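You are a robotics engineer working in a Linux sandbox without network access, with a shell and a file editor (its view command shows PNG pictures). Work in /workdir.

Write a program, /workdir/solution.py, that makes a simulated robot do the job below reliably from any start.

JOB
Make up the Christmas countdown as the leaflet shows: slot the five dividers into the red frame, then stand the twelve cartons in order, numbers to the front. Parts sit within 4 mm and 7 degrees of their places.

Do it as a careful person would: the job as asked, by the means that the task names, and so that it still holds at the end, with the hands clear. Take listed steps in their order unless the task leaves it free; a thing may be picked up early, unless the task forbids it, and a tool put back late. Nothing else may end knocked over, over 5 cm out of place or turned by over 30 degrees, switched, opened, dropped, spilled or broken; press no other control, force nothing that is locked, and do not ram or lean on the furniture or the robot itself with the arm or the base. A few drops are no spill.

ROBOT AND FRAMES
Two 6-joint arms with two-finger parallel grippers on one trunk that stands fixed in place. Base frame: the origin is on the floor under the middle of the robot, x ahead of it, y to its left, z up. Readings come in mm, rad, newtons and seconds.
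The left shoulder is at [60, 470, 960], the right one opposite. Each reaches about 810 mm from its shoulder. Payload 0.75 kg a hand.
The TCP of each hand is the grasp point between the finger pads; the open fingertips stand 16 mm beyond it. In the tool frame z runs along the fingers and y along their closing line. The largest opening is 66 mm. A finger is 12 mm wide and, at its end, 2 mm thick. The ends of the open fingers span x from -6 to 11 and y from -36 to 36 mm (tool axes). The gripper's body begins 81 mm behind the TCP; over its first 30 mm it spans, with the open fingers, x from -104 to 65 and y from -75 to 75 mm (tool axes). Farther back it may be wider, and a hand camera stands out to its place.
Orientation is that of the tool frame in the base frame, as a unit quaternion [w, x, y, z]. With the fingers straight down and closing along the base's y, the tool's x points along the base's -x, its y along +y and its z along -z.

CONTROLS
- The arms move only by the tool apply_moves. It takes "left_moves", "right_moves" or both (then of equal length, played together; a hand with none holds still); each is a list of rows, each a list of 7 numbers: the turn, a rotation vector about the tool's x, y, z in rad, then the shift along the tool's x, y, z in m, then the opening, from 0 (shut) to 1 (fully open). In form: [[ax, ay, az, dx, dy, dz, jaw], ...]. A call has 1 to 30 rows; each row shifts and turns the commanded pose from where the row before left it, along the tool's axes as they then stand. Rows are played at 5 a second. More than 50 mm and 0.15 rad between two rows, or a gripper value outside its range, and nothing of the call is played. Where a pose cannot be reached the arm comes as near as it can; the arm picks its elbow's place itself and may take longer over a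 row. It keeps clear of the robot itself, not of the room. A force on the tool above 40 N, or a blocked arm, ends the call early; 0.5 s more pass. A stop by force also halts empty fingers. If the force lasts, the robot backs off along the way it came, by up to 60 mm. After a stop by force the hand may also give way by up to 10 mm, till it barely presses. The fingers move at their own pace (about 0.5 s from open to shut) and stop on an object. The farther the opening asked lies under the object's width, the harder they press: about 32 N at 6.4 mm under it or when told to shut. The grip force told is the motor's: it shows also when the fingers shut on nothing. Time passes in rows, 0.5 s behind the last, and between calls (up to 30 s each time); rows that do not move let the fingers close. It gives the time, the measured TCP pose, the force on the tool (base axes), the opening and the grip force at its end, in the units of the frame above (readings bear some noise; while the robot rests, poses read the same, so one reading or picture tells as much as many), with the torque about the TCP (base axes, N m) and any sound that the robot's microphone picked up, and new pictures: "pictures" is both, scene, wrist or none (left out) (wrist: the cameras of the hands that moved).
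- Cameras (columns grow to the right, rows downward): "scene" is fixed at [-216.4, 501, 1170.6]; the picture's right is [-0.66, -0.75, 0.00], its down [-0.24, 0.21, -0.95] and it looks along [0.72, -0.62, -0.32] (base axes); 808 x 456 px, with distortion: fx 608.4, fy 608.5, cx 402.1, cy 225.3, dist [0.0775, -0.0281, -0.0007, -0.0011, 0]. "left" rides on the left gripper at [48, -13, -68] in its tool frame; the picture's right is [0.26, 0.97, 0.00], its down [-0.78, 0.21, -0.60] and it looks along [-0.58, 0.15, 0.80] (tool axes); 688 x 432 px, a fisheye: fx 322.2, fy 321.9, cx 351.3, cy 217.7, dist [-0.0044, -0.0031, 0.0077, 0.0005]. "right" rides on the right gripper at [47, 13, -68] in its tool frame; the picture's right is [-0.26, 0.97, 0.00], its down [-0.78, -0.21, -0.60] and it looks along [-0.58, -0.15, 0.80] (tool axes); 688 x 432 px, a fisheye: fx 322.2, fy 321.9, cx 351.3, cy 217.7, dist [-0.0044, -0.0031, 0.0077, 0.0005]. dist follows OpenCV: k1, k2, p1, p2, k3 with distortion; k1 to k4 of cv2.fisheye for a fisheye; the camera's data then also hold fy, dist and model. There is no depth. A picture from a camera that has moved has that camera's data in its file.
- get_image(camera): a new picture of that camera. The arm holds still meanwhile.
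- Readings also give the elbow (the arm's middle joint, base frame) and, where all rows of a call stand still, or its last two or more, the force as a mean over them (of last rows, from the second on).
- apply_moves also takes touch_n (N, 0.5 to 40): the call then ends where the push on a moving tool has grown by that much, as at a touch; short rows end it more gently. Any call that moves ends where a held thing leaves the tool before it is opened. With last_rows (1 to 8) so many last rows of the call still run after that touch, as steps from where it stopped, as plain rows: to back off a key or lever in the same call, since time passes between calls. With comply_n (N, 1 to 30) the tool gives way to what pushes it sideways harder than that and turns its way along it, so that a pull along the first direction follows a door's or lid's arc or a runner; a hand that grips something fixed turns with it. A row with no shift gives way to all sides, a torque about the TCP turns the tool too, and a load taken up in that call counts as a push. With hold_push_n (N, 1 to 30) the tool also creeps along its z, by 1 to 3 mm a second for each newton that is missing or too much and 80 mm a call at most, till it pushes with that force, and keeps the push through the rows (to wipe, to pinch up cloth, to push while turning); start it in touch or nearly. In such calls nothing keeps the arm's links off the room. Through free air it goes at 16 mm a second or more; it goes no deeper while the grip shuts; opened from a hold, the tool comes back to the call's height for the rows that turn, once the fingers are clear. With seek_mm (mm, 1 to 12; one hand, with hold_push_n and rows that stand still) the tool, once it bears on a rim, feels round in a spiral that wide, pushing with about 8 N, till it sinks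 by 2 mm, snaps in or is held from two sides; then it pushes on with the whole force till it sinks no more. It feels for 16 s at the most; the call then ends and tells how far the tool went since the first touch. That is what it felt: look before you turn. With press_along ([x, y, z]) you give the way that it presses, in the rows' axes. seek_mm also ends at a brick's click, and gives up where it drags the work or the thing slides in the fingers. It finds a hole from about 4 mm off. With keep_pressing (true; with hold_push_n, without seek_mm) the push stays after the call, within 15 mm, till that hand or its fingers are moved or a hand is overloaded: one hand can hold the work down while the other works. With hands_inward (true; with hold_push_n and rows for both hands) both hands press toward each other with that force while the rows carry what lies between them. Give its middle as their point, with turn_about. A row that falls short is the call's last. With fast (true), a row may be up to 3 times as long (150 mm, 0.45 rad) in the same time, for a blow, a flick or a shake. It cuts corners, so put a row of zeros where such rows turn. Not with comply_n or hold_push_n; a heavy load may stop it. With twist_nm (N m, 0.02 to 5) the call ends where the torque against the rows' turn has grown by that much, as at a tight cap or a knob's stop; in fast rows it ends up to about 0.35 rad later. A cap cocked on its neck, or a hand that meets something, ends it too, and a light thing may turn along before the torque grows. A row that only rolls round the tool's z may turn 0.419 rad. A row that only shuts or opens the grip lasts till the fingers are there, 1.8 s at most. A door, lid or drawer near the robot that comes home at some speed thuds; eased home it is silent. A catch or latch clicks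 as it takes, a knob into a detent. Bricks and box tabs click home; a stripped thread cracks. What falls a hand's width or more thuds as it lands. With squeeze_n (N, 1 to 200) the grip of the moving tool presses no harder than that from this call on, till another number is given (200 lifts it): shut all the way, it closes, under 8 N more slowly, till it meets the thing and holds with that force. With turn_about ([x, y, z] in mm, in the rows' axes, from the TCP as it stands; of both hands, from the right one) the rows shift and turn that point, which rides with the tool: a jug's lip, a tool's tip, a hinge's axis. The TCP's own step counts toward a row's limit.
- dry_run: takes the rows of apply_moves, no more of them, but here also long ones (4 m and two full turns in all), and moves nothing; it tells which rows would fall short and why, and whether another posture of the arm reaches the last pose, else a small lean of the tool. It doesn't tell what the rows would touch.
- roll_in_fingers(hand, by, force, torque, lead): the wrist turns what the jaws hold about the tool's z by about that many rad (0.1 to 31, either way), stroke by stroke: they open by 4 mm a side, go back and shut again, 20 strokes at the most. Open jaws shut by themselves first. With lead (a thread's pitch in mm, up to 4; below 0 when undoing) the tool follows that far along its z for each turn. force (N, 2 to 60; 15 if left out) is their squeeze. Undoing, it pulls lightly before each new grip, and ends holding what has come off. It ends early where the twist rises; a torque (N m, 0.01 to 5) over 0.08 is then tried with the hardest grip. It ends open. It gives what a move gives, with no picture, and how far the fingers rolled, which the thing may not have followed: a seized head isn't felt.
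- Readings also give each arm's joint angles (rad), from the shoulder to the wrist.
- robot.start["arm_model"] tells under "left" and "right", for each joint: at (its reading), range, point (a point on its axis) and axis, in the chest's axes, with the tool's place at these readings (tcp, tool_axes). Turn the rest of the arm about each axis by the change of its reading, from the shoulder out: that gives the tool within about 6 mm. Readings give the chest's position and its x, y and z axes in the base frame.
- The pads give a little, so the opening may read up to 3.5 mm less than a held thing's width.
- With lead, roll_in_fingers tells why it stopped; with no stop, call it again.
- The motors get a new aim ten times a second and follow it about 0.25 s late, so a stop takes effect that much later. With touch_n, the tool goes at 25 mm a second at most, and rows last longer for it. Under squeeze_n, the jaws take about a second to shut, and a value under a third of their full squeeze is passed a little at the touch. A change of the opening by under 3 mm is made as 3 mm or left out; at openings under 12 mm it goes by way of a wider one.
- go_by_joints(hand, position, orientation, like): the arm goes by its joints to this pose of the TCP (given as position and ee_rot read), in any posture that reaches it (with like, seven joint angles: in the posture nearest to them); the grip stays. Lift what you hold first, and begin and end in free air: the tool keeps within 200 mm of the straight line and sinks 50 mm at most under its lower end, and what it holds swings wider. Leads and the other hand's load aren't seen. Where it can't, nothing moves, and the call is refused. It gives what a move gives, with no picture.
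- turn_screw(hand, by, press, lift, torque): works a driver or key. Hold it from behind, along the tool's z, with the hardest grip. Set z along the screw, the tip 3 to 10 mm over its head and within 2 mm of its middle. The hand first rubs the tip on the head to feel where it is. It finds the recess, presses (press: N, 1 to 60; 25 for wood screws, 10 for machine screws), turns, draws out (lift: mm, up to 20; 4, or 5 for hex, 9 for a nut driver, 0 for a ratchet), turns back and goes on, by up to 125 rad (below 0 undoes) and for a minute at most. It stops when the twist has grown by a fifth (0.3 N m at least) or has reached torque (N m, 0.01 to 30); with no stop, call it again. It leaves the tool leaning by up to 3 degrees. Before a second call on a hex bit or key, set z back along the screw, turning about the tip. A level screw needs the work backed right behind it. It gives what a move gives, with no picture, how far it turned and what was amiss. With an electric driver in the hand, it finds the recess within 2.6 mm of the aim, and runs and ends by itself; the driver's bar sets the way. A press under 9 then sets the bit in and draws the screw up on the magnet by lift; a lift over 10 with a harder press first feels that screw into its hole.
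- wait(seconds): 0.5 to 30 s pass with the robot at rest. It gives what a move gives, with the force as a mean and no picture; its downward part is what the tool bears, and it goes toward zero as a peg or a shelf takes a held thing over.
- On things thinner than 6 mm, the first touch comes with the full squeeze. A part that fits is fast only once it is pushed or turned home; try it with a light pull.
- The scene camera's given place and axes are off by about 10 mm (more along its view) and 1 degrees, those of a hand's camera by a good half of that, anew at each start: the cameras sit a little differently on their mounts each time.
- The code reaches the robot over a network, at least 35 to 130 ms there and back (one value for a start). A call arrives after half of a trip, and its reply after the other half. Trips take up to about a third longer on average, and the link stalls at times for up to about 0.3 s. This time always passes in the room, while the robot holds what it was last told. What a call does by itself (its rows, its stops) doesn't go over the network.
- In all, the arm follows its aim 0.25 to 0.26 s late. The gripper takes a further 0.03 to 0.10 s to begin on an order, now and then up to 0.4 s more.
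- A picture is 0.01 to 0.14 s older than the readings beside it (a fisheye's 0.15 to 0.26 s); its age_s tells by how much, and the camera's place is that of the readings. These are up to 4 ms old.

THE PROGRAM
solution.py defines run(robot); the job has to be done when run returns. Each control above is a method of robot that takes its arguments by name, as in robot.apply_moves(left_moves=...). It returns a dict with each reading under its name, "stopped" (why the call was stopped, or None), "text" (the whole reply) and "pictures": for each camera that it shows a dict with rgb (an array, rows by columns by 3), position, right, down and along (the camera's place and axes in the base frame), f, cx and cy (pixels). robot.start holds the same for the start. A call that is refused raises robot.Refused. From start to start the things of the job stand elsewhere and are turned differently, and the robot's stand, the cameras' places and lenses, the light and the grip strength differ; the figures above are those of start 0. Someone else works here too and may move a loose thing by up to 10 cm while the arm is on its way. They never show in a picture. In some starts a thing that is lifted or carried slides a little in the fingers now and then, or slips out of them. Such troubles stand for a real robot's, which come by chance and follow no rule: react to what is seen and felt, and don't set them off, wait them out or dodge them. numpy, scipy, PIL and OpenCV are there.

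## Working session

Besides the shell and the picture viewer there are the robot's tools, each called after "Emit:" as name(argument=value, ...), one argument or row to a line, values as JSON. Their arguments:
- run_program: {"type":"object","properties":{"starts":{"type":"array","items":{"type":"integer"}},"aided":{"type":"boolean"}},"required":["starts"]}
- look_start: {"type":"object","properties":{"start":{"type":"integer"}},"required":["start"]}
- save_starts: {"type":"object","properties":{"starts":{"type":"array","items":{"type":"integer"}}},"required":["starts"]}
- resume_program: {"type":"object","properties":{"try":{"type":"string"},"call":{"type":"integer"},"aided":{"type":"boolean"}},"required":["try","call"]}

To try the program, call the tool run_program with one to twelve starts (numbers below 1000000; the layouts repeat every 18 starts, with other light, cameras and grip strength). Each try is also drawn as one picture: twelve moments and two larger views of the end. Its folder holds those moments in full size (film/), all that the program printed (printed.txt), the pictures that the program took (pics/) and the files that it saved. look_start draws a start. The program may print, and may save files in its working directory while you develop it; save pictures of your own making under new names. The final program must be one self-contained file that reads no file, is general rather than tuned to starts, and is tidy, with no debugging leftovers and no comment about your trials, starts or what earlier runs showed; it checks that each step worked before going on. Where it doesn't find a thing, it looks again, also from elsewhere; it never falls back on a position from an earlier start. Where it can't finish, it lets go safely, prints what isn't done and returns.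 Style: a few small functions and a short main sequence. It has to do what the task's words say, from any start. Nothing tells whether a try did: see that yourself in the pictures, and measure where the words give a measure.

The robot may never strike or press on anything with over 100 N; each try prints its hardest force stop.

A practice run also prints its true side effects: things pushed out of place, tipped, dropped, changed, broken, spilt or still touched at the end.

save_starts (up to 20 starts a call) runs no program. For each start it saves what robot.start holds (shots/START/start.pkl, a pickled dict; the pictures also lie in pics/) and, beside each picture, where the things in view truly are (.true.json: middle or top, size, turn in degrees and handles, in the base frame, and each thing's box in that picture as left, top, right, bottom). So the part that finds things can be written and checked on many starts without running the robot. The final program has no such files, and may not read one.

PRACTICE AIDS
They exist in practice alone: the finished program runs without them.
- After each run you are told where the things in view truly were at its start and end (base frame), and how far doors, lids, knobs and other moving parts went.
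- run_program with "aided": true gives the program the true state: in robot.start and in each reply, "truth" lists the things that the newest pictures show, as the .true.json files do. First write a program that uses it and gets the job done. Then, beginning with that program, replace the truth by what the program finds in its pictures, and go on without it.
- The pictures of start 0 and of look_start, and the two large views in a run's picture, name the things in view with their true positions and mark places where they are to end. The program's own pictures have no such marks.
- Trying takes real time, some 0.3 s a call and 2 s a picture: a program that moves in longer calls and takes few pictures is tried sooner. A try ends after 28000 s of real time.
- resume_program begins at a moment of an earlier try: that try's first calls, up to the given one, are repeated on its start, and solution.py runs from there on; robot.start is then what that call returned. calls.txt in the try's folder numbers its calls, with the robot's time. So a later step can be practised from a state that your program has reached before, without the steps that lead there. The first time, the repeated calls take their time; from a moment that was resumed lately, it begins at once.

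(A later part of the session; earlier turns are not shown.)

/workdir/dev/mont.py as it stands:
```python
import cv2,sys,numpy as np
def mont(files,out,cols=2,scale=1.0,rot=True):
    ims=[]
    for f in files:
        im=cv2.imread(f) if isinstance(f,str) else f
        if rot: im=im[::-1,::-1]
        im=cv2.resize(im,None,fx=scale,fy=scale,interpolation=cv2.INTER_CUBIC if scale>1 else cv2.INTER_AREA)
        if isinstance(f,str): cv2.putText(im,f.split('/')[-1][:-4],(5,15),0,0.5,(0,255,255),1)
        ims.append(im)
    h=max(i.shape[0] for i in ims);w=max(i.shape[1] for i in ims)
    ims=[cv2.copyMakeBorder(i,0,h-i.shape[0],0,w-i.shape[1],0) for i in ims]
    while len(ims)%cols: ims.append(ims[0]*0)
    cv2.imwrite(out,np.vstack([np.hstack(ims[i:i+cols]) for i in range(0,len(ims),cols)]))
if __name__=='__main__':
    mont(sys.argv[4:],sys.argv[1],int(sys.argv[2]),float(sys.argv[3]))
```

```bash
cd /workdir && sed -n 840,1260p dev/main.py
```

```text
    def see(self, view, thing, doubt, guess=None):
        """Fit a thing near its believed pose, in the kit's axes."""
        guess = inv(view.camera) @ (thing.place if guess is None else guess)
        seen = fit(view, thing.shape, guess, doubt, self.blocks(view, thing))
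        note("see", thing.name, round(seen.quality, 2), np.degrees(gap(guess, seen.place)[:3]), gap(guess, seen.place)[3:], level=3 if thing.name == "trial" else 1)  #dev
        return seen._replace(place=view.camera @ seen.place)

    def find_frame(self):
        """Look over the table for the frame, and make its rough pose the origin."""
        for self.busy in self.arms:
            self.busy.restart(self.busy.home)
        for y, distance, arm in itertools.product((0, 150, -150), (260, 320), self.arms):
            self.busy, aim = arm, (480, y, arm.shoulder[2, 3] - 200)
            arm.forget(arm.shoulder)
            arm.move([arm.reach(view_pose(aim, distance), np.array(aim))])
            view = arm.picture()
            keep(view)  #dev
            rays, patch = red_patch(view, view.fingers)
            if patch.sum() > 130:
                away = view.focal[0] * np.sqrt(FRAME_AREA / (48 * patch.sum()))
                arm.forget(raised(pose(shift=-carry(view.camera, away * rays[patch].mean(0))), RIM / 2) @ arm.shoulder)
                arm.calibrate(view, self.frame, view.fingers)
                if view.shows_frame:
                    return True
            arm.move([arm.home])
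        return False

    def frame_distance(self):
        """How far ahead of the robot's middle the frame first stood."""
        return np.mean([inv(arm.placement())[0, 3] for arm in self.arms])

    def tour(self, arm, stops, about=np.eye(4)):
        """The views, mirrored for the right arm, that an arm can take about a place."""
        for (x, y), distance, yaw, lean in stops:
            aim = carry(about, (x, y * arm.sign, 20))
            joints = arm.reach(view_pose(aim, distance, yaw * arm.sign, lean), aim)
            if (abs(joints - JOINT_RANGE.mean(0)) < np.ptp(JOINT_RANGE, axis=0) / 2).all():
                yield self.look(arm, self.route(arm, joints), searching=True)
            else:  #dev
                note("skipped", x, y, distance, yaw, lean, joints)  #dev

    def slanted_view(self, arm):
        """A view of the frame that shows none of its walls and dividers edge on."""
        for view in self.tour(arm, SLANTED_VIEWS, self.frame.place):
            if view.shows_frame:
                return view
        raise Interrupted("the frame is not seen")

    def calibrate(self, arm):
        """Learn an arm's errors and the place of its fingers from views of the frame."""
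        if arm is not self.busy:
            arm.forget(self.busy.placement() @ arm.shoulder)
        views = []
        for view in self.tour(arm, FRAME_VIEWS):
            views.append(view)
            arm.opening = 50 if len(views) % 2 else 66
        return sum(view.shows_frame for view in views) > 3 and arm.find_fingers(views) > .52

    def add_furniture(self):
        """Keep the hands off the leaflet behind the frame and off the robot's own platform."""
        leaflet = Shape([box((150 + k * 20, 330), (-330, 330), (0, 55 * (k + 1))) for k in range(5)], spacing=100)
        platform = Shape([box((-200, 125), (-1200, 300), (-200, -125))], spacing=1000)
        left = self.arms[0]
        self.fixed += [Thing("leaflet", leaflet, np.eye(4)), Thing("platform", platform, left.placement() @ left.shoulder)]

    def survey(self):
        """Look over the whole mat, each time from elsewhere, for the parts that are not yet seated."""
        views, aside = [], standing(*RANDOM.uniform(-25, 25, 2) * (self.surveys > 0))
        self.surveys += 1
        for arm in sorted(self.arms, key=lambda arm: arm is not self.busy):
            arm.opening = 66
            views += self.tour(arm, MAT_VIEWS, aside)
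        edges_at = functools.cache(functools.partial(level_edges, views))
        loose = [part for part in self.parts if not part.seated]
        for part in loose:
            part.place = None
        for shape in (CARTON, LONG, SHORT):
            wanted = [part for part in loose if part.shape is shape]
            if wanted:
                self.assign(wanted, self.find(wanted, views, edges_at))
        self.surveyed = True
        return all(part.place is not None for part in loose) or self.surveys > 2

    def find(self, wanted, views, edges_at):
        """The things of one shape that the views show in the wanted parts' slots or on the mat."""
        shape = wanted[0].shape
        enough, spare = (.28, 12) if shape is CARTON else (.23, 5)
        found = [self.examine(Thing("trial", shape, self.frame.place @ part.slot), views) for part in wanted if part.released]
        found = [trial for trial in found if trial.quality > enough]
        places = itertools.islice(likely_places(edges_at, shape, self.frame.place), len(wanted) + spare)
        trials = [self.examine(Thing("trial", shape, place), views) for place in places]
        for trial in sorted(trials, key=lambda trial: -trial.quality):
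            if trial.quality > enough and len(found) < len(wanted) and not self.overlaps(trial, found):
                found.append(trial)
        return found

    def examine(self, trial, views):
        """Fit a supposed thing in the views that show it best, and note how well it fits and its colour."""
        nearest = sorted(views, key=lambda view: -self.sight(view, trial))[:5]
        fits = [self.see(view, trial, spread(.3, 4, 2, .7)) for view in nearest]
        trial.place, trial.quality = best_of(fits).place, np.mean([seen.quality for seen in fits])
        if trial.shape is CARTON:
            colours = [paint(view, inv(view.camera) @ trial.place, self.blocks(view)) for view in nearest]
            colours = sorted((colour for colour in colours if colour is not None), key=sum)
            trial.colour = np.mean(colours[:2], axis=0) if colours else np.full(3, -.6)
        note("candidate", gap(np.eye(4), trial.place)[3:], round(np.degrees(gap(np.eye(4), trial.place)[2])), np.array([f.quality for f in fits]), trial.colour if trial.shape is CARTON else "")  #dev
        return trial

    def sight(self, view, thing):
        """How large the unhidden edges of a thing appear in a view."""
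        place = inv(view.camera) @ thing.place
        return len(visible_edges(view, thing.shape, place, view.fingers)[0]) / norm(place[:3, 3])

    def overlaps(self, thing, found):
        relief = Relief([other for other in self.others() + found if other.shape is not STAND])
        return relief.clearance(carry(thing.place, thing.shape.points * (.6, .8, 1))) < -12

    def assign(self, wanted, found):
        """Give each part the found thing that suits it: cartons by colour, dividers by nearness."""
        costs = np.array([[norm(thing.colour - part.colour) if part.colour else
                           norm(thing.place[:3, 3] - part.slot[:3, 3]) ** 2 for thing in found] for part in wanted])
        for row, column in zip(*linear_sum_assignment(costs.reshape(len(wanted), len(found)))):
            self.settle(wanted[row], found[column].place)
            note("assigned", wanted[row].name, robot_frame(self, wanted[row].place), round(costs[row, column], 2))  #dev

    def settle(self, part, place):
        """Note where a part stands, and whether that is its slot."""
        off = gap(self.frame.place @ part.slot, place)
        part.place, part.seated = place, norm(off[3:]) < 3.5 and norm(off[:3]) < np.radians(5)
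        if part.seated and part.shape is not CARTON:
            self.frame.shape = self.frame.shape.joined(part.shape, part.slot)

    def free_spots(self, thing):
        """Poses on the mat, in front of the frame, where there is room for a thing."""
        relief = Relief(self.others(thing))
        spots = itertools.starmap(standing, itertools.product((-110, -150, -190), (-110, -60, 60, 110)))
        return [spot for spot in spots if relief.clearance(carry(spot, thing.shape.points * (1.5, 1.5, 0))) >= 0]

    def holds(self, thing, place, twists=(0,), drop=0):
        """For each arm and pinch, the best way to hold a thing at a place: with room, and far from the arm's limits."""
        relief = Relief(self.others(thing))

        def weigh(arm, turn, lean, along):
            tool = raised(place, drop) @ standing(0, 0, 0, turn) @ pinch(thing.shape, lean, along)
            joints = arm.reach(tool, carry(tool, FINGERTIP))
            reached = arm.tool(joints)
            tilt = np.degrees(norm(gap(tool, reached)[:3]))
            room = min(relief.clearance(carry(reached, hand_shape(width).points)) for width in (3, 22))
            spare = min(*(joints - JOINT_RANGE[0]), *(JOINT_RANGE[1] - joints))
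            twist = (turn + 90) % 180 - 90
            cost = tilt ** 2 + (twist / 6) ** 2 + 8 * (lean - .3) ** 2 + abs(along) / 10
            for weight, excess in [(2, 7 - room), (2000, .15 - spare), (200, lean - .73), (30, 1 - joints[2]),
                                   (2500, joints[1] + .08 - SHOULDER_END)]:
                cost += weight * max(0, excess) ** 2
            barred = room < -3 or spare < 0 or tilt > (16 if thing.shape is CARTON else 7)
            return Hold(cost + 1000 * barred, arm, standing(0, 0, 0, turn), (lean, along))

        return [min((weigh(arm, half + twist, *grasp) for half in (0, 180) for twist in twists), key=lambda hold: hold.cost)
                for arm in self.arms for grasp in PINCHES.get(thing.shape, WALL_PINCHES)]

    def plan(self, thing):
        """How to take a thing, how to set it down, and where: in its slot, or on the way there for a new grip."""
        def transfer(starts, ends):
            return min(((start.cost + end.cost, start, end) for start, end in zip(starts, ends)), key=lambda way: way[0])

        starts = self.holds(thing, thing.place, (0, 25, -25) if thing.shape is CARTON else (0,))
        ends = self.holds(thing, self.frame.place @ thing.slot, drop=8 if thing.shape is CARTON else 0)
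        ways = [(*transfer(starts, ends), thing.slot)]
        if thing.shape is CARTON and ways[0][0] > min(end.cost for end in ends) + 15:
            for spot in self.free_spots(thing):
                stops = self.holds(thing, spot)
                cost, start, end = transfer(starts, stops)
                ways.append((cost + transfer(stops, ends)[0] + 15, start, end, inv(self.frame.place) @ spot))
        cost, start, end, spot = min(ways, key=lambda way: way[0])
        note("plan", thing.name, start.arm.side, "lean %.0f along %d" % (np.degrees(start.pinch[0]), start.pinch[1]), "cost %.0f (%.0f + %.0f) direct %.0f" % (cost, start.cost, end.cost, ways[0][0]), "to", spot[:3, 3], "twist %.0f" % np.degrees(norm(gap(np.eye(4), start.turn)[:3])))  #dev
        if cost > 1000:
            raise Interrupted(f"no way is seen to move {thing.name}")
        return start, end, spot

    def way_out(self):
        """How and where the held thing can be set down on the mat."""
        hold = self.errand[0]
        ways = [(other, spot) for spot in self.free_spots(self.held) for other in self.holds(self.held, spot)
                if other.arm is hold.arm and other.pinch == hold.pinch]
        hold, spot = min(ways, key=lambda way: way[0].cost, default=(hold, standing(-160, 0)))
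        return hold, inv(self.frame.place) @ spot

    def confirm(self, view, thing):
        """Make sure that a thing is near its believed pose. Less will do edge on, and after a new search for it."""
        seen = self.see(view, thing, spread(.5, 4, 3, 1))
        if seen.quality < .4:
            seen = best_of([seen, self.see(view, thing, spread(.5, 12, 10, 1))])
        enough = (.31 if thing.shape is CARTON else .2) + .015 * norm(gap(thing.place, seen.place)[3:])
        if seen.quality < enough * .88 ** thing.misses:
            thing.misses += 1
            raise Interrupted(f"{thing.name} is not where it was")
        thing.place = seen.place

    def take(self, thing, arm, grasp):
        """Look at a thing from above and pinch it with the tool at a pose in the thing's axes."""
        def over(height):
            tool = raised(thing.place @ grasp, height)
            return tool, carry(tool, FINGERTIP)

        arm.opening = 66
        view = self.look(arm, self.route(arm, arm.reach(*over(90 - over(0)[1][2]))))
        if thing is not self.frame:
            self.confirm(view, thing)
        arm.opening = 22
        arm.move([arm.reach(*over(18))], pace=25)
        for height in (12, 6, *[0] * 6):
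            miss = arm.ease(*over(height))
            if not height and abs(miss[:2]).max() < 1.5 and -2.8 < miss[2] < 1.6:
                break
        arm.grip(0)
        if not .8 < arm.width < 2.9:
            raise Interrupted(f"the fingers missed {thing.name}")

    def let_go(self, arm):
        """Open the fingers, rise and look."""
        arm.grip(16)
        self.held, tool = None, arm.tool()
        arm.move([arm.reach(raised(tool, 14))], pace=10)
        arm.opening = 66
        return self.look(arm, [arm.reach(raised(tool, 95 - carry(tool, FINGERTIP)[2]))])

    def slide_frame(self, ahead, slack):
        """Slide the frame over the mat by its front wall, to so far ahead of where it first stood."""
        self.anchor = standing(ahead, 0)
        self.take_bearings()
        for _ in range(3):
            hold = min(self.holds(self.frame, self.frame.place @ FRONT_WALL), key=lambda hold: hold.cost)
            if norm(gap(self.anchor, self.frame.place)[3:]) < slack or hold.cost > 1000:
                break
            note("plan slide", round(ahead), hold.arm.side, hold.pinch[1], round(hold.cost))  #dev
            arm = hold.arm
            self.take(self.frame, arm, FRONT_WALL @ hold.turn @ pinch(FRAME, *hold.pinch))
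            tool = raised(self.anchor @ inv(self.frame.place) @ arm.tool(), 1.5)
            self.frame.doubt = self.frame.doubt + spread(0, 1, 2, 0)
            arm.move([arm.reach(tool)], pace=6)
            for _ in range(2):
                miss = arm.ease(tool, self.anchor[:3, 3])
            self.frame.place = self.anchor @ standing(*miss[:2], 0, miss[3])
            self.let_go(arm)
            self.slanted_view(arm)
            note("RESULT slide", miss, gap(np.eye(4), self.frame.place)[2:5] * (57.3, 1, 1))  #dev
        return True

    def pick(self, thing, hold):
        """Pinch a thing and lift it clear."""
        arm = hold.arm
        self.take(thing, arm, hold.turn @ pinch(thing.shape, *hold.pinch))
        held = inv(thing.place @ hold.turn) @ arm.tool()
        _, along, height = carry(held, FINGERTIP)
        lean = np.arctan2(-held[1, 2], -held[2, 2])
        self.held = thing
        self.pinched = arm.fingers @ inv(pinch(thing.shape, lean, along, thing.shape.points[:, 2].max() - height))
        self.in_hand = self.pinched
        note("pinched", arm.width, "lean %.1f along %.1f height %.1f lateral %.1f" % (np.degrees(lean), along, height, _))  #dev
        arm.move([arm.reach(raised(arm.tool(), 14 if thing.place[2, 3] < FLOOR - 1 else RIM))], pace=10)

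    def lower(self, arm, spot):
        """Bring the held thing down to a spot in the frame's axes. Gives whether it got there."""
        shape = self.held.shape
        gates = GATES[shape] if spot[2, 3] > 1 else ()

        def at(height):
            place = raised(self.frame.place @ spot, height - spot[2, 3])
            if height < inside:
                place[:2, 3] += (self.anchor @ spot - place)[:2, 3].clip(-2.5, 2.5)
            pivot = np.r_[place[:2, 3], max(height, (height + RIM) / 2) if gates else height]
            return place @ inv(self.in_hand) @ arm.fingers, pivot

        def foot():
            return arm.camera()[2] @ self.in_hand[:, 3]

        def sink(height):
            for _ in range(12):
                if foot() < height + 1.5 or arm.load > free + 5:
                    break
                arm.ease(*at(max(height, foot() - 6)))
            return foot() < height + 5

        inside = gates[-1] - 8 if gates else -1
        self.look(arm, self.route(arm, arm.reach(*at(75))))
        dip = RIM - carry(arm.camera(arm.reach(*at(RIM))) @ self.in_hand, shape.points)[:, 2].min()
        top = dip + (RIM if gates else 0)
        arm.move([arm.reach(*at(top + 16))], pace=15)
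        free = max(3, arm.load)
        arm.ease(*at(top + 11))
        self.look(arm)
        arm.ease(*at(top + 7))
        end = spot[2, 3] + dip + 1
        if shape is CARTON and gates:
            end = max(end + 2, RIM + dip - 45 / (dip + .1))
        for gate in gates:
            if not sink(gate + dip + 7):
                break
            for height in (4.5, 3.5, 3, 2.5):
                if abs(arm.ease(*at(gate + dip + height))[:2]).max() < .8:
                    break
            self.frame.doubt = self.frame.doubt + spread(0, .4, 1, 0)
        down = sink(end)
        self.look(arm)
        note("down" if down else "BLOCKED", "dip %.1f end %.1f foot %.1f" % (dip, end, foot()), gap(self.frame.place @ spot, self.held.place)[3:], np.degrees(gap(self.frame.place @ spot, self.held.place)[:3]))  #dev
        return down and norm(gap(raised(self.frame.place @ spot, end - spot[2, 3]), self.held.place)[3:]) < 9

    def put(self, hold, spot):
        """Set the held thing down, trying a little to the sides where it catches, let go and see how it stands."""
        arm, thing = hold.arm, self.held
        for aside in ASIDES[:4] if thing.shape is CARTON else ASIDES:
            if self.lower(arm, spot @ standing(*aside) @ hold.turn):
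                break
            arm.move([arm.reach(raised(arm.tool(), 20))], pace=10)
        else:
            if thing.shape is CARTON:
                self.errand = self.way_out()
            raise Interrupted(f"{thing.name} does not go in")
        thing.place, thing.released = self.frame.place @ spot, True
        view = self.let_go(arm)
        if thing.shape is not CARTON:
            view = self.slanted_view(arm)
        near, far = (self.see(view, thing, doubt, self.frame.place @ spot) for doubt in PLAY[thing.shape is CARTON])
        seen = far if far.quality > near.quality + .06 else near
        if seen.quality < .23:
            raise Interrupted(f"{thing.name} is not seen where it was put")
        self.settle(thing, seen.place)
        note("RESULT", thing.name, thing.seated, round(near.quality, 2), round(far.quality, 2), gap(self.frame.place @ spot, seen.place)[3:].round(1), np.degrees(gap(self.frame.place @ spot, seen.place)[:3]).round(1), "frame", (gap(np.eye(4), self.frame.place)[2:5] * (57.3, 1, 1)).round(1))  #dev

    def recover(self):
        """After trouble: lift the hand away, letting go if it holds no part."""
        arm, self.troubled, self.surveyed = self.busy, True, False
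        if not (self.held and .8 < arm.width < 4):
            self.held = None
            arm.grip(max(arm.opening, 16))
        arm.move([arm.reach(raised(arm.tool(), max(5, 130 - arm.tool()[2, 3])))], pace=15)
        arm.restart(arm.joints)

    def take_bearings(self):
        """After trouble: find the frame again and, as soon as the hands are empty, all else."""
        if self.troubled:
            self.slanted_view(self.busy)
            self.troubled = False
        if not (self.surveyed or self.held):
            self.survey()

    def install(self, part):
        """Bring a part into its slot, or to a spot on the way where it can be given a new grip."""
        self.take_bearings()
        if part.place is None:
            raise Interrupted(f"{part.name} is not seen")
        if not part.seated:
            if not self.held:
                start, *self.errand = self.plan(part)
                self.pick(part, start)
            self.put(*self.errand)
        return part.seated

    def review(self):
        """Look over the filled frame once more, and see to any carton that is not in its place."""
        views = list(self.tour(self.busy, FRAME_VIEWS[:2] + SLANTED_VIEWS, self.frame.place))
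        missed = [part for part in self.parts if part.shape is CARTON
                  and best_of(self.see(view, part, spread(1.5, 2, 1, 1)) for view in views).quality < .25]
        for part in missed:
            part.seated = self.surveyed = False
        for part in missed:
            self.insist(self.install, part)
        return True

    def insist(self, job, *arguments):
        """Repeat a job till it tells that it is done, getting clear after any trouble."""
        for _ in range(7):
            try:
                if job(*arguments):
                    return
            except Interrupted as trouble:
                print("Starting over:", trouble)
                note("TROUBLE", trouble)  #dev
                with contextlib.suppress(Interrupted):
                    self.recover()
        raise Interrupted(f"the step '{job.__name__}' does not succeed")

    def withdraw(self):
        """Set down what is still held, and bring the hand clear."""
        arm = self.busy
        if self.held:
            hold, spot = self.way_out()
            self.lower(arm, spot @ hold.turn)
            self.let_go(arm)
        arm.move(self.route(arm, arm.home))
        return True


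def run(robot):
    bench = Bench(robot)
    dividers, far_cartons, near_cartons = bench.parts[:5], bench.parts[5:13], bench.parts[13:]
    try:
        bench.insist(bench.find_frame)
        for arm in sorted(bench.arms, key=lambda arm: arm is not bench.busy):
            bench.insist(bench.calibrate, arm)
        bench.add_furniture()
        bench.insist(bench.survey)
        bench.fixed += [Thing("stand", STAND, part.place) for part in dividers]
        bench.insist(bench.slide_frame, -np.clip(bench.frame_distance() - 520, 0, 39), 7)
        for part in dividers + far_cartons:
            bench.insist(bench.install, part)
        bench.insist(bench.slide_frame, 0, 3)
        for part in near_cartons:
            bench.insist(bench.install, part)
        bench.insist(bench.review)
    except Interrupted as trouble:
        print(f"Giving up, as {trouble}. Not in place:", ", ".join(part.name for part in bench.parts if not part.seated))
    with contextlib.suppress(Interrupted):
        bench.insist(bench.withdraw)
```

Emit:
run_program(
  starts=[504,500,506,507,508,509,510,511],
)

```text
start 504: the program ran to its end; ended at 1101 s after 652 calls; force stops 0; side effects: none; picture: runs/027_start504/film.png
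truly, at the start (base frame, mm): long divider middle [433.0, -20.0, 759.0], turned -90.0 degrees; long divider middle [378.0, -20.0, 759.0], turned -90.0 degrees; short divider middle [443.0, 205.0, 759.0], turned -90.0 degrees; short divider middle [383.0, 205.0, 759.0], turned -90.0 degrees; short divider middle [423.0, -245.0, 759.0], turned -90.0 degrees; red favor carton middle [634.0, -331.0, 775.0], turned 142.0 degrees; cream favor carton middle [549.0, 128.0, 775.0], turned -71.0 degrees; green favor carton middle [538.0, -245.0, 775.0], turned -78.0 degrees; pink favor carton middle [623.0, 205.0, 775.0], turned -94.0 degrees; teal favor carton middle [623.0, -170.0, 775.0], turned -81.0 degrees; gold favor carton middle [538.0, 280.0, 775.0], turned -104.0 degrees; white favor carton middle [623.0, 130.0, 775.0], turned -85.0 degrees; blue favor carton middle [538.0, -320.0, 775.0], turned -98.0 degrees; orange favor carton middle [538.0, 205.0, 775.0], turned -78.0 degrees; purple favor carton middle [538.0, -170.0, 775.0], turned -94.0 degrees; brown favor carton middle [641.0, 266.0, 775.0], turned 25.0 degrees
truly, at the end (base frame, mm): long divider middle [583.0, -21.0, 762.0], turned -90.0 degrees; long divider middle [541.0, -20.0, 762.0], turned -90.0 degrees; short divider middle [562.0, 22.0, 762.0], turned 0.0 degrees; short divider middle [562.0, -21.0, 762.0], turned 0.0 degrees; short divider middle [562.0, -62.0, 762.0], turned 0.0 degrees; red favor carton middle [605.0, 41.0, 778.0], turned -89.0 degrees; cream favor carton middle [605.0, -1.0, 778.0], turned -89.0 degrees; green favor carton middle [604.0, -43.0, 778.0], turned -90.0 degrees; pink favor carton middle [605.0, -84.0, 778.0], turned -90.0 degrees; teal favor carton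 middle [562.0, 41.0, 778.0], turned -90.0 degrees; gold favor carton middle [563.0, 0.0, 778.0], turned -90.0 degrees; white favor carton middle [563.0, -42.0, 778.0], turned -91.0 degrees; blue favor carton middle [561.0, -84.0, 778.0], turned 90.0 degrees; orange favor carton middle [521.0, 43.0, 778.0], turned -90.0 degrees; purple favor carton middle [520.0, 0.0, 778.0], turned -91.0 degrees; brown favor carton middle [519.0, -41.0, 778.0], turned -89.0 degrees
real 1567 cpu 65 calls 652 sim 1101.0

start 500: the program ran to its end; ended at 1056 s after 647 calls; force stops 0; side effects: none; picture: runs/027_start500/film.png
truly, at the start (base frame, mm): long divider middle [433.0, 30.0, 759.0], turned -90.0 degrees; long divider middle [378.0, 30.0, 759.0], turned -90.0 degrees; short divider middle [443.0, 255.0, 759.0], turned -90.0 degrees; short divider middle [383.0, 255.0, 759.0], turned -90.0 degrees; short divider middle [423.0, -195.0, 759.0], turned -90.0 degrees; red favor carton middle [623.0, -270.0, 775.0], turned -85.0 degrees; cream favor carton middle [538.0, 180.0, 775.0], turned -98.0 degrees; green favor carton middle [538.0, -195.0, 775.0], turned -78.0 degrees; pink favor carton middle [623.0, 255.0, 775.0], turned -94.0 degrees; teal favor carton middle [623.0, -120.0, 775.0], turned -81.0 degrees; gold favor carton middle [538.0, 330.0, 775.0], turned -104.0 degrees; white favor carton middle [623.0, 180.0, 775.0], turned -85.0 degrees; blue favor carton middle [538.0, -270.0, 775.0], turned -98.0 degrees; orange favor carton middle [546.0, 241.0, 775.0], turned -121.0 degrees; purple favor carton middle [538.0, -120.0, 775.0], turned -94.0 degrees; brown favor carton middle [623.0, 330.0, 775.0], turned -81.0 degrees
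truly, at the end (base frame, mm): long divider middle [584.0, 31.0, 762.0], turned -90.0 degrees; long divider middle [542.0, 31.0, 762.0], turned -90.0 degrees; short divider middle [563.0, 73.0, 762.0], turned 0.0 degrees; short divider middle [563.0, 32.0, 762.0], turned 0.0 degrees; short divider middle [563.0, -10.0, 762.0], turned 0.0 degrees; red favor carton middle [605.0, 96.0, 778.0], turned -90.0 degrees; cream favor carton middle [604.0, 54.0, 778.0], turned -90.0 degrees; green favor carton middle [605.0, 12.0, 778.0], turned -90.0 degrees; pink favor carton middle [605.0, -30.0, 778.0], turned -90.0 degrees; teal favor carton middle [563.0, 95.0, 778.0], turned -90.0 degrees; gold favor carton middle [562.0, 53.0, 778.0], turned -90.0 degrees; white favor carton middle [563.0, 11.0, 778.0], turned -89.0 degrees; blue favor carton middle [562.0, -31.0, 778.0], turned -90.0 degrees; orange favor carton middle [522.0, 92.0, 778.0], turned -90.0 degrees; purple favor carton middle [521.0, 51.0, 778.0], turned -90.0 degrees; brown favor carton middle [521.0, 10.0, 778.0], turned -90.0 degrees
real 1536 cpu 70 calls 647 sim 1056.1

start 506: the program ran to its end; ended at 1024 s after 587 calls; force stops 0; side effects: none; picture: runs/027_start506/film.png
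truly, at the start (base frame, mm): long divider middle [333.0, -70.0, 759.0], turned -90.0 degrees; long divider middle [278.0, -70.0, 759.0], turned -90.0 degrees; short divider middle [343.0, 155.0, 759.0], turned -90.0 degrees; short divider middle [283.0, 155.0, 759.0], turned -90.0 degrees; short divider middle [323.0, -295.0, 759.0], turned -90.0 degrees; red favor carton middle [523.0, -370.0, 775.0], turned -85.0 degrees; cream favor carton middle [438.0, 80.0, 775.0], turned -98.0 degrees; green favor carton middle [419.0, -310.0, 775.0], turned -34.0 degrees; pink favor carton middle [523.0, 155.0, 775.0], turned -94.0 degrees; teal favor carton middle [523.0, -220.0, 775.0], turned -81.0 degrees; gold favor carton middle [438.0, 230.0, 775.0], turned -104.0 degrees; white favor carton middle [523.0, 80.0, 775.0], turned -85.0 degrees; blue favor carton middle [438.0, -370.0, 775.0], turned -98.0 degrees; orange favor carton middle [438.0, 155.0, 775.0], turned -78.0 degrees; purple favor carton middle [438.0, -220.0, 775.0], turned -94.0 degrees; brown favor carton middle [523.0, 230.0, 775.0], turned -81.0 degrees
truly, at the end (base frame, mm): long divider middle [484.0, -71.0, 762.0], turned 90.0 degrees; long divider middle [441.0, -71.0, 762.0], turned 90.0 degrees; short divider middle [463.0, -29.0, 762.0], turned 0.0 degrees; short divider middle [463.0, -70.0, 762.0], turned 180.0 degrees; short divider middle [462.0, -112.0, 762.0], turned 0.0 degrees; red favor carton middle [506.0, -7.0, 778.0], turned 90.0 degrees; cream favor carton middle [506.0, -49.0, 778.0], turned -90.0 degrees; green favor carton middle [505.0, -91.0, 778.0], turned 90.0 degrees; pink favor carton middle [505.0, -133.0, 778.0], turned -90.0 degrees; teal favor carton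 middle [464.0, -7.0, 778.0], turned -91.0 degrees; gold favor carton middle [464.0, -49.0, 778.0], turned -90.0 degrees; white favor carton middle [464.0, -90.0, 778.0], turned -90.0 degrees; blue favor carton middle [463.0, -133.0, 778.0], turned 89.0 degrees; orange favor carton middle [420.0, -7.0, 778.0], turned -90.0 degrees; purple favor carton middle [420.0, -51.0, 778.0], turned 89.0 degrees; brown favor carton middle [420.0, -92.0, 778.0], turned -90.0 degrees
real 1469 cpu 60 calls 587 sim 1024.4

start 507: the program ran to its end; ended at 980 s after 605 calls; force stops 0; side effects: none; picture: runs/027_start507/film.png
truly, at the start (base frame, mm): long divider middle [333.0, 80.0, 759.0], turned -90.0 degrees; long divider middle [278.0, 80.0, 759.0], turned -90.0 degrees; short divider middle [343.0, 305.0, 759.0], turned -90.0 degrees; short divider middle [283.0, 305.0, 759.0], turned -90.0 degrees; short divider middle [323.0, -145.0, 759.0], turned -90.0 degrees; red favor carton middle [530.0, -211.0, 775.0], turned -134.0 degrees; cream favor carton middle [438.0, 230.0, 775.0], turned -98.0 degrees; green favor carton middle [428.0, -143.0, 775.0], turned 122.0 degrees; pink favor carton middle [523.0, 305.0, 775.0], turned -94.0 degrees; teal favor carton middle [523.0, -70.0, 775.0], turned -81.0 degrees; gold favor carton middle [438.0, 380.0, 775.0], turned -104.0 degrees; white favor carton middle [523.0, 230.0, 775.0], turned -85.0 degrees; blue favor carton middle [438.0, -220.0, 775.0], turned -98.0 degrees; orange favor carton middle [439.0, 291.0, 775.0], turned -131.0 degrees; purple favor carton middle [438.0, -70.0, 775.0], turned -94.0 degrees; brown favor carton middle [523.0, 380.0, 775.0], turned -81.0 degrees
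truly, at the end (base frame, mm): long divider middle [484.0, 82.0, 762.0], turned -90.0 degrees; long divider middle [442.0, 82.0, 762.0], turned -90.0 degrees; short divider middle [463.0, 82.0, 762.0], turned 0.0 degrees; short divider middle [463.0, 123.0, 762.0], turned -180.0 degrees; short divider middle [463.0, 39.0, 762.0], turned 0.0 degrees; red favor carton middle [506.0, 144.0, 778.0], turned -90.0 degrees; cream favor carton middle [505.0, 102.0, 778.0], turned -90.0 degrees; green favor carton middle [506.0, 60.0, 778.0], turned 90.0 degrees; pink favor carton middle [506.0, 18.0, 778.0], turned -90.0 degrees; teal favor carton middle [462.0, 144.0, 778.0], turned -90.0 degrees; gold favor carton middle [461.0, 102.0, 778.0], turned -90.0 degrees; white favor carton middle [463.0, 59.0, 778.0], turned -90.0 degrees; blue favor carton middle [463.0, 17.0, 778.0], turned 90.0 degrees; orange favor carton middle [421.0, 143.0, 778.0], turned -90.0 degrees; purple favor carton middle [422.0, 101.0, 778.0], turned -90.0 degrees; brown favor carton middle [420.0, 62.0, 778.0], turned -90.0 degrees
Starting over: carton 1 (red) is not where it was
real 1396 cpu 72 calls 605 sim 979.7

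start 508: the program ran to its end; ended at 1208 s after 733 calls; force stops 0; side effects: none; picture: runs/027_start508/film.png
truly, at the start (base frame, mm): long divider middle [433.0, 80.0, 759.0], turned -90.0 degrees; long divider middle [378.0, 80.0, 759.0], turned -90.0 degrees; short divider middle [443.0, 305.0, 759.0], turned -90.0 degrees; short divider middle [383.0, 305.0, 759.0], turned -90.0 degrees; short divider middle [423.0, -145.0, 759.0], turned -90.0 degrees; red favor carton middle [623.0, -220.0, 775.0], turned -85.0 degrees; cream favor carton middle [538.0, 230.0, 775.0], turned -98.0 degrees; green favor carton middle [538.0, -145.0, 775.0], turned -78.0 degrees; pink favor carton middle [623.0, 305.0, 775.0], turned -94.0 degrees; teal favor carton middle [610.0, -65.0, 775.0], turned 112.0 degrees; gold favor carton middle [548.0, 374.0, 775.0], turned 0.0 degrees; white favor carton middle [623.0, 230.0, 775.0], turned -85.0 degrees; blue favor carton middle [538.0, -220.0, 775.0], turned -98.0 degrees; orange favor carton middle [538.0, 305.0, 775.0], turned -78.0 degrees; purple favor carton middle [538.0, -70.0, 775.0], turned -94.0 degrees; brown favor carton middle [623.0, 380.0, 775.0], turned -81.0 degrees
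truly, at the end (base frame, mm): long divider middle [586.0, 82.0, 762.0], turned -90.0 degrees; long divider middle [544.0, 81.0, 762.0], turned -90.0 degrees; short divider middle [564.0, 123.0, 762.0], turned 0.0 degrees; short divider middle [565.0, 81.0, 762.0], turned 0.0 degrees; short divider middle [565.0, 40.0, 762.0], turned 0.0 degrees; red favor carton middle [606.0, 143.0, 778.0], turned -89.0 degrees; cream favor carton middle [605.0, 102.0, 778.0], turned -90.0 degrees; green favor carton middle [607.0, 61.0, 778.0], turned -90.0 degrees; pink favor carton middle [608.0, 18.0, 778.0], turned -90.0 degrees; teal favor carton middle [563.0, 144.0, 778.0], turned 90.0 degrees; gold favor carton middle [563.0, 102.0, 778.0], turned -89.0 degrees; white favor carton middle [564.0, 61.0, 778.0], turned -90.0 degrees; blue favor carton middle [564.0, 20.0, 778.0], turned -90.0 degrees; orange favor carton middle [521.0, 142.0, 778.0], turned -90.0 degrees; purple favor carton middle [521.0, 100.0, 778.0], turned -89.0 degrees; brown favor carton middle [521.0, 59.0, 778.0], turned -90.0 degrees
Starting over: carton 1 (red) is not where it was
real 1711 cpu 80 calls 733 sim 1207.8

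start 509: the program ran to its end; ended at 1088 s after 628 calls; force stops 0; side effects: none; picture: runs/027_start509/film.png
truly, at the start (base frame, mm): long divider middle [333.0, -70.0, 759.0], turned -90.0 degrees; long divider middle [278.0, -70.0, 759.0], turned -90.0 degrees; short divider middle [343.0, 155.0, 759.0], turned -90.0 degrees; short divider middle [283.0, 155.0, 759.0], turned -90.0 degrees; short divider middle [323.0, -295.0, 759.0], turned -90.0 degrees; red favor carton middle [534.0, -366.0, 775.0], turned -89.0 degrees; cream favor carton middle [438.0, 80.0, 775.0], turned -98.0 degrees; green favor carton middle [454.0, -283.0, 775.0], turned -108.0 degrees; pink favor carton middle [523.0, 155.0, 775.0], turned -94.0 degrees; teal favor carton middle [523.0, -220.0, 775.0], turned -81.0 degrees; gold favor carton middle [456.0, 241.0, 775.0], turned 83.0 degrees; white favor carton middle [523.0, 80.0, 775.0], turned -85.0 degrees; blue favor carton middle [438.0, -370.0, 775.0], turned -98.0 degrees; orange favor carton middle [438.0, 155.0, 775.0], turned -78.0 degrees; purple favor carton middle [438.0, -220.0, 775.0], turned -94.0 degrees; brown favor carton middle [523.0, 230.0, 775.0], turned -81.0 degrees
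truly, at the end (base frame, mm): long divider middle [483.0, -70.0, 762.0], turned 91.0 degrees; long divider middle [441.0, -70.0, 762.0], turned 90.0 degrees; short divider middle [462.0, -28.0, 762.0], turned -180.0 degrees; short divider middle [462.0, -70.0, 762.0], turned -180.0 degrees; short divider middle [463.0, -112.0, 762.0], turned 0.0 degrees; red favor carton middle [504.0, -7.0, 778.0], turned 90.0 degrees; cream favor carton middle [503.0, -49.0, 778.0], turned -89.0 degrees; green favor carton middle [503.0, -92.0, 778.0], turned 91.0 degrees; pink favor carton middle [504.0, -133.0, 778.0], turned -89.0 degrees; teal favor carton middle [462.0, -7.0, 778.0], turned -90.0 degrees; gold favor carton middle [462.0, -49.0, 778.0], turned 90.0 degrees; white favor carton middle [461.0, -90.0, 778.0], turned -89.0 degrees; blue favor carton middle [462.0, -133.0, 778.0], turned 90.0 degrees; orange favor carton middle [421.0, -9.0, 778.0], turned -90.0 degrees; purple favor carton middle [419.0, -49.0, 778.0], turned 91.0 degrees; brown favor carton middle [421.0, -91.0, 778.0], turned -89.0 degrees
Starting over: carton 8 (blue) is not where it was
real 1510 cpu 71 calls 628 sim 1087.8

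start 510: the program ran to its end; ended at 1058 s after 649 calls; force stops 0; side effects: none; picture: runs/027_start510/film.png
truly, at the start (base frame, mm): long divider middle [433.0, 80.0, 759.0], turned -90.0 degrees; long divider middle [378.0, 80.0, 759.0], turned -90.0 degrees; short divider middle [443.0, 305.0, 759.0], turned -90.0 degrees; short divider middle [383.0, 305.0, 759.0], turned -90.0 degrees; short divider middle [423.0, -145.0, 759.0], turned -90.0 degrees; red favor carton middle [610.0, -204.0, 775.0], turned -13.0 degrees; cream favor carton middle [538.0, 230.0, 775.0], turned -98.0 degrees; green favor carton middle [557.0, -141.0, 775.0], turned 50.0 degrees; pink favor carton middle [623.0, 305.0, 775.0], turned -94.0 degrees; teal favor carton middle [623.0, -70.0, 775.0], turned -81.0 degrees; gold favor carton middle [548.0, 375.0, 775.0], turned 127.0 degrees; white favor carton middle [623.0, 230.0, 775.0], turned -85.0 degrees; blue favor carton middle [538.0, -220.0, 775.0], turned -98.0 degrees; orange favor carton middle [538.0, 305.0, 775.0], turned -78.0 degrees; purple favor carton middle [539.0, -51.0, 775.0], turned -80.0 degrees; brown favor carton middle [623.0, 380.0, 775.0], turned -81.0 degrees
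truly, at the end (base frame, mm): long divider middle [584.0, 78.0, 762.0], turned -91.0 degrees; long divider middle [541.0, 78.0, 762.0], turned -91.0 degrees; short divider middle [562.0, 78.0, 762.0], turned -1.0 degrees; short divider middle [563.0, 120.0, 762.0], turned -1.0 degrees; short divider middle [562.0, 36.0, 762.0], turned -1.0 degrees; red favor carton middle [605.0, 141.0, 778.0], turned 89.0 degrees; cream favor carton middle [605.0, 100.0, 778.0], turned -91.0 degrees; green favor carton middle [605.0, 58.0, 778.0], turned 90.0 degrees; pink favor carton middle [603.0, 16.0, 778.0], turned -91.0 degrees; teal favor carton middle [565.0, 141.0, 778.0], turned -91.0 degrees; gold favor carton middle [564.0, 100.0, 778.0], turned 89.0 degrees; white favor carton middle [561.0, 58.0, 778.0], turned -91.0 degrees; blue favor carton middle [562.0, 16.0, 778.0], turned -91.0 degrees; orange favor carton middle [522.0, 142.0, 778.0], turned -91.0 degrees; purple favor carton middle [520.0, 100.0, 778.0], turned -90.0 degrees; brown favor carton middle [521.0, 59.0, 778.0], turned -91.0 degrees
real 1534 cpu 68 calls 649 sim 1058.0

start 511: the program ran to its end; ended at 1305 s after 770 calls; force stops 1, the hardest at 40 N; side effects: none; picture: runs/027_start511/film.png
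truly, at the start (base frame, mm): long divider middle [433.0, 80.0, 759.0], turned -90.0 degrees; long divider middle [378.0, 80.0, 759.0], turned -90.0 degrees; short divider middle [443.0, 305.0, 759.0], turned -90.0 degrees; short divider middle [383.0, 305.0, 759.0], turned -90.0 degrees; short divider middle [423.0, -145.0, 759.0], turned -90.0 degrees; red favor carton middle [623.0, -220.0, 775.0], turned -85.0 degrees; cream favor carton middle [538.0, 230.0, 775.0], turned -98.0 degrees; green favor carton middle [538.0, -145.0, 775.0], turned -78.0 degrees; pink favor carton middle [611.0, 300.0, 775.0], turned -149.0 degrees; teal favor carton middle [623.0, -70.0, 775.0], turned -81.0 degrees; gold favor carton middle [553.0, 393.0, 775.0], turned 89.0 degrees; white favor carton middle [623.0, 230.0, 775.0], turned -85.0 degrees; blue favor carton middle [538.0, -220.0, 775.0], turned -98.0 degrees; orange favor carton middle [541.0, 291.0, 775.0], turned 24.0 degrees; purple favor carton middle [542.0, -51.0, 775.0], turned 67.0 degrees; brown favor carton middle [623.0, 380.0, 775.0], turned -81.0 degrees
truly, at the end (base frame, mm): long divider middle [584.0, 80.0, 762.0], turned -90.0 degrees; long divider middle [543.0, 81.0, 762.0], turned -90.0 degrees; short divider middle [563.0, 81.0, 762.0], turned 0.0 degrees; short divider middle [563.0, 122.0, 762.0], turned 0.0 degrees; short divider middle [564.0, 39.0, 762.0], turned 0.0 degrees; red favor carton middle [604.0, 144.0, 778.0], turned -90.0 degrees; cream favor carton middle [605.0, 101.0, 778.0], turned -91.0 degrees; green favor carton middle [605.0, 61.0, 778.0], turned -90.0 degrees; pink favor carton middle [606.0, 19.0, 778.0], turned 90.0 degrees; teal favor carton middle [563.0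, 144.0, 778.0], turned -90.0 degrees; gold favor carton middle [562.0, 101.0, 778.0], turned 90.0 degrees; white favor carton middle [562.0, 61.0, 778.0], turned -90.0 degrees; blue favor carton middle [563.0, 17.0, 778.0], turned -90.0 degrees; orange favor carton middle [521.0, 143.0, 778.0], turned 90.0 degrees; purple favor carton middle [523.0, 101.0, 778.0], turned 90.0 degrees; brown favor carton middle [523.0, 59.0, 778.0], turned -90.0 degrees
Starting over: stopped in row 1 (right hand): the force on the tool passed its limit at 40 N (the readings are from after the stop); the commanded pose is now the measured one
Starting over: carton 3 (green) is not where it was
real 1782 cpu 96 calls 770 sim 1304.7
```

```bash
cd /workdir/dev && for s in 504 500 506 507 508 509 510 511; do echo "== $s"; grep -E "BLOCKED|SLID|TROUBLE|STOPPED|missed" ../runs/027_start$s/notes.txt | cut -c1-220; grep "RESULT carton 12" ../runs/027_start$s/notes.txt | cut -c1-200; done
```

```text
== 504
[94 202] SLID
[184 342] SLID
[187 346] SLID
[198 358] SLID
[254 452] SLID
[343 587] SLID
[610 1021] SLID
[641 1074] RESULT carton 12 (grey) True 0.48 0.21 [ 0.9  0.1 -0. ] [-0.1  0.6  0.1] frame [-0.  -1.  -0.2]
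== 500
[538 876] SLID
[636 1029] RESULT carton 12 (grey) True 0.54 0.54 [-1.2 -0.9 -0.6] [0.2 0.2 0.2] frame [ 0.1 -0.8  1.3]
== 506
[107 234] SLID
[175 348] SLID
[576 997] RESULT carton 12 (grey) True 0.58 0.58 [-0.1  0.4 -0.8] [0.2 0.2 0.5] frame [-0.4 -0.8 -0.3]
== 507
[111 210] SLID
[144 260] SLID
[245 419] TROUBLE carton 1 (red) is not where it was
[594 953] RESULT carton 12 (grey) True 0.57 0.55 [-1.1 -0.9 -0.3] [0.5 0.2 0.1] frame [ 0.1 -0.   1.6]
== 508
[95 196] SLID
[240 410] TROUBLE carton 1 (red) is not where it was
[391 670] BLOCKED dip 0.0 end 6.0 foot 28.1 [ 1.47 -3.37 25.15] [-1.67  0.06  0.17]
[722 1180] RESULT carton 12 (grey) True 0.48 0.49 [-0.9 -0.5 -0.6] [0.2 0.5 0.6] frame [0.4 1.4 1.5]
== 509
[96 197] SLID
[226 405] SLID
[445 758] TROUBLE carton 8 (blue) is not where it was
[617 1060] RESULT carton 12 (grey) True 0.58 0.58 [-0.6 -0.1 -0. ] [ 0.   0.6 -0.2] frame [ 0.4 -0.1  0.2]
== 510
[155 282] SLID
[166 296] SLID
[194 339] SLID
[402 671] SLID
[405 675] SLID
[479 786] SLID
[638 1030] RESULT carton 12 (grey) True 0.53 0.54 [-0.1  1.2  0.2] [-0.1  0.4 -0.2] frame [-0.7 -1.4 -2.3]
== 511
[221 379] SLID
[322 539] STOPPED stopped in row 1 (right hand): the force on the tool passed its limit at 40 N (the readings are from after the stop); the commanded pose is now the measured one ["right joints allow a turn about the too
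[322 539] TROUBLE stopped in row 1 (right hand): the force on the tool passed its limit at 40 N (the readings are from after the stop); the commanded pose is now the measured one
[384 665] TROUBLE carton 3 (green) is not where it was
[759 1277] RESULT carton 12 (grey) True 0.45 0.23 [-1.1  0.8 -0.3] [-0.   0.2 -0.2] frame [ 0.2 -0.4  0.2]
```

```bash
cd /workdir/dev && cat part.sh; cat sum.sh; cat show.py
```

```text
#!/bin/bash
# lines of a run between two call numbers
awk -v a=$2 -v b=$3 '{n=substr($1,2)+0; if(n>=a&&n<=b)print}' /workdir/runs/$1/notes.txt | grep -v "candidate\|see trial" | sed -E 's/ +/ /g; s/\[ /[/g; s/bias \[[^]]*\] //; s/ sd .*at/ at/' | cut -c1-${4:-135}
#!/bin/bash
# compact story of a run
grep -E "plan|BLOCKED|SLID|TROUBLE|STOPPED|RESULT|down" /workdir/runs/$1/notes.txt | sed -E 's/ +/ /g; s/\[ /[/g' | cut -c1-${2:-150}
import sys,pickle,glob,cv2,numpy as np
from mont import mont
import functools
@functools.cache
def load(rundir): return pickle.load(open(rundir+'/log.pkl','rb'))
@functools.cache
def files(rundir):
    fs=sorted(glob.glob(f'{rundir}/pics/*.png'),key=lambda f:int(f.split('/')[-1].split('_')[0])); fs=[f for f in fs if not f.split('/')[-1].startswith('000_')]
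    return dict(zip([i for i,(n,k,r) in enumerate(load(rundir)['log']) if i and r.get('pictures')],fs))
def folder(n):
    a=str(n).split('_'); return glob.glob(f'/workdir/runs/{int(a[0]):03d}_*'+('start'+a[1] if len(a)>1 else ''))[0]
def overlay(rundir,v,s=1.0,draw=True):
    f=files(rundir)[v['call']]
    im=cv2.resize(cv2.imread(f),None,fx=s,fy=s,interpolation=cv2.INTER_CUBIC)
    for px,met in (v.get('drawn',[]) if draw else []):
        for u,m in zip(px,met): cv2.circle(im,(int(round(((u[0]+.5)*s-.5)*8)),int(round(((u[1]+.5)*s-.5)*8))),5,(0,255,0) if m>.5 else (255,0,255),-1,cv2.LINE_AA,3)
    im=im[::-1,::-1].copy(); cv2.putText(im,str(v['call'])+' '+f.split('/')[-1][:-4],(5,15),0,.5,(0,255,255)); return im
if __name__=='__main__':
    run=folder(sys.argv[1])
    L=pickle.load(open(run+'/log.pkl','rb')); V={v['call']:v for v in L['views']}
    cols,s=int(sys.argv[2]),float(sys.argv[3]); raw='raw' in sys.argv
    calls=[int(a) for a in sys.argv[4:] if a!='raw']
    mont([overlay(run,V.get(c,dict(call=c)),s,not raw) for c in calls],'/workdir/dev/a.png',cols,1,False)
```

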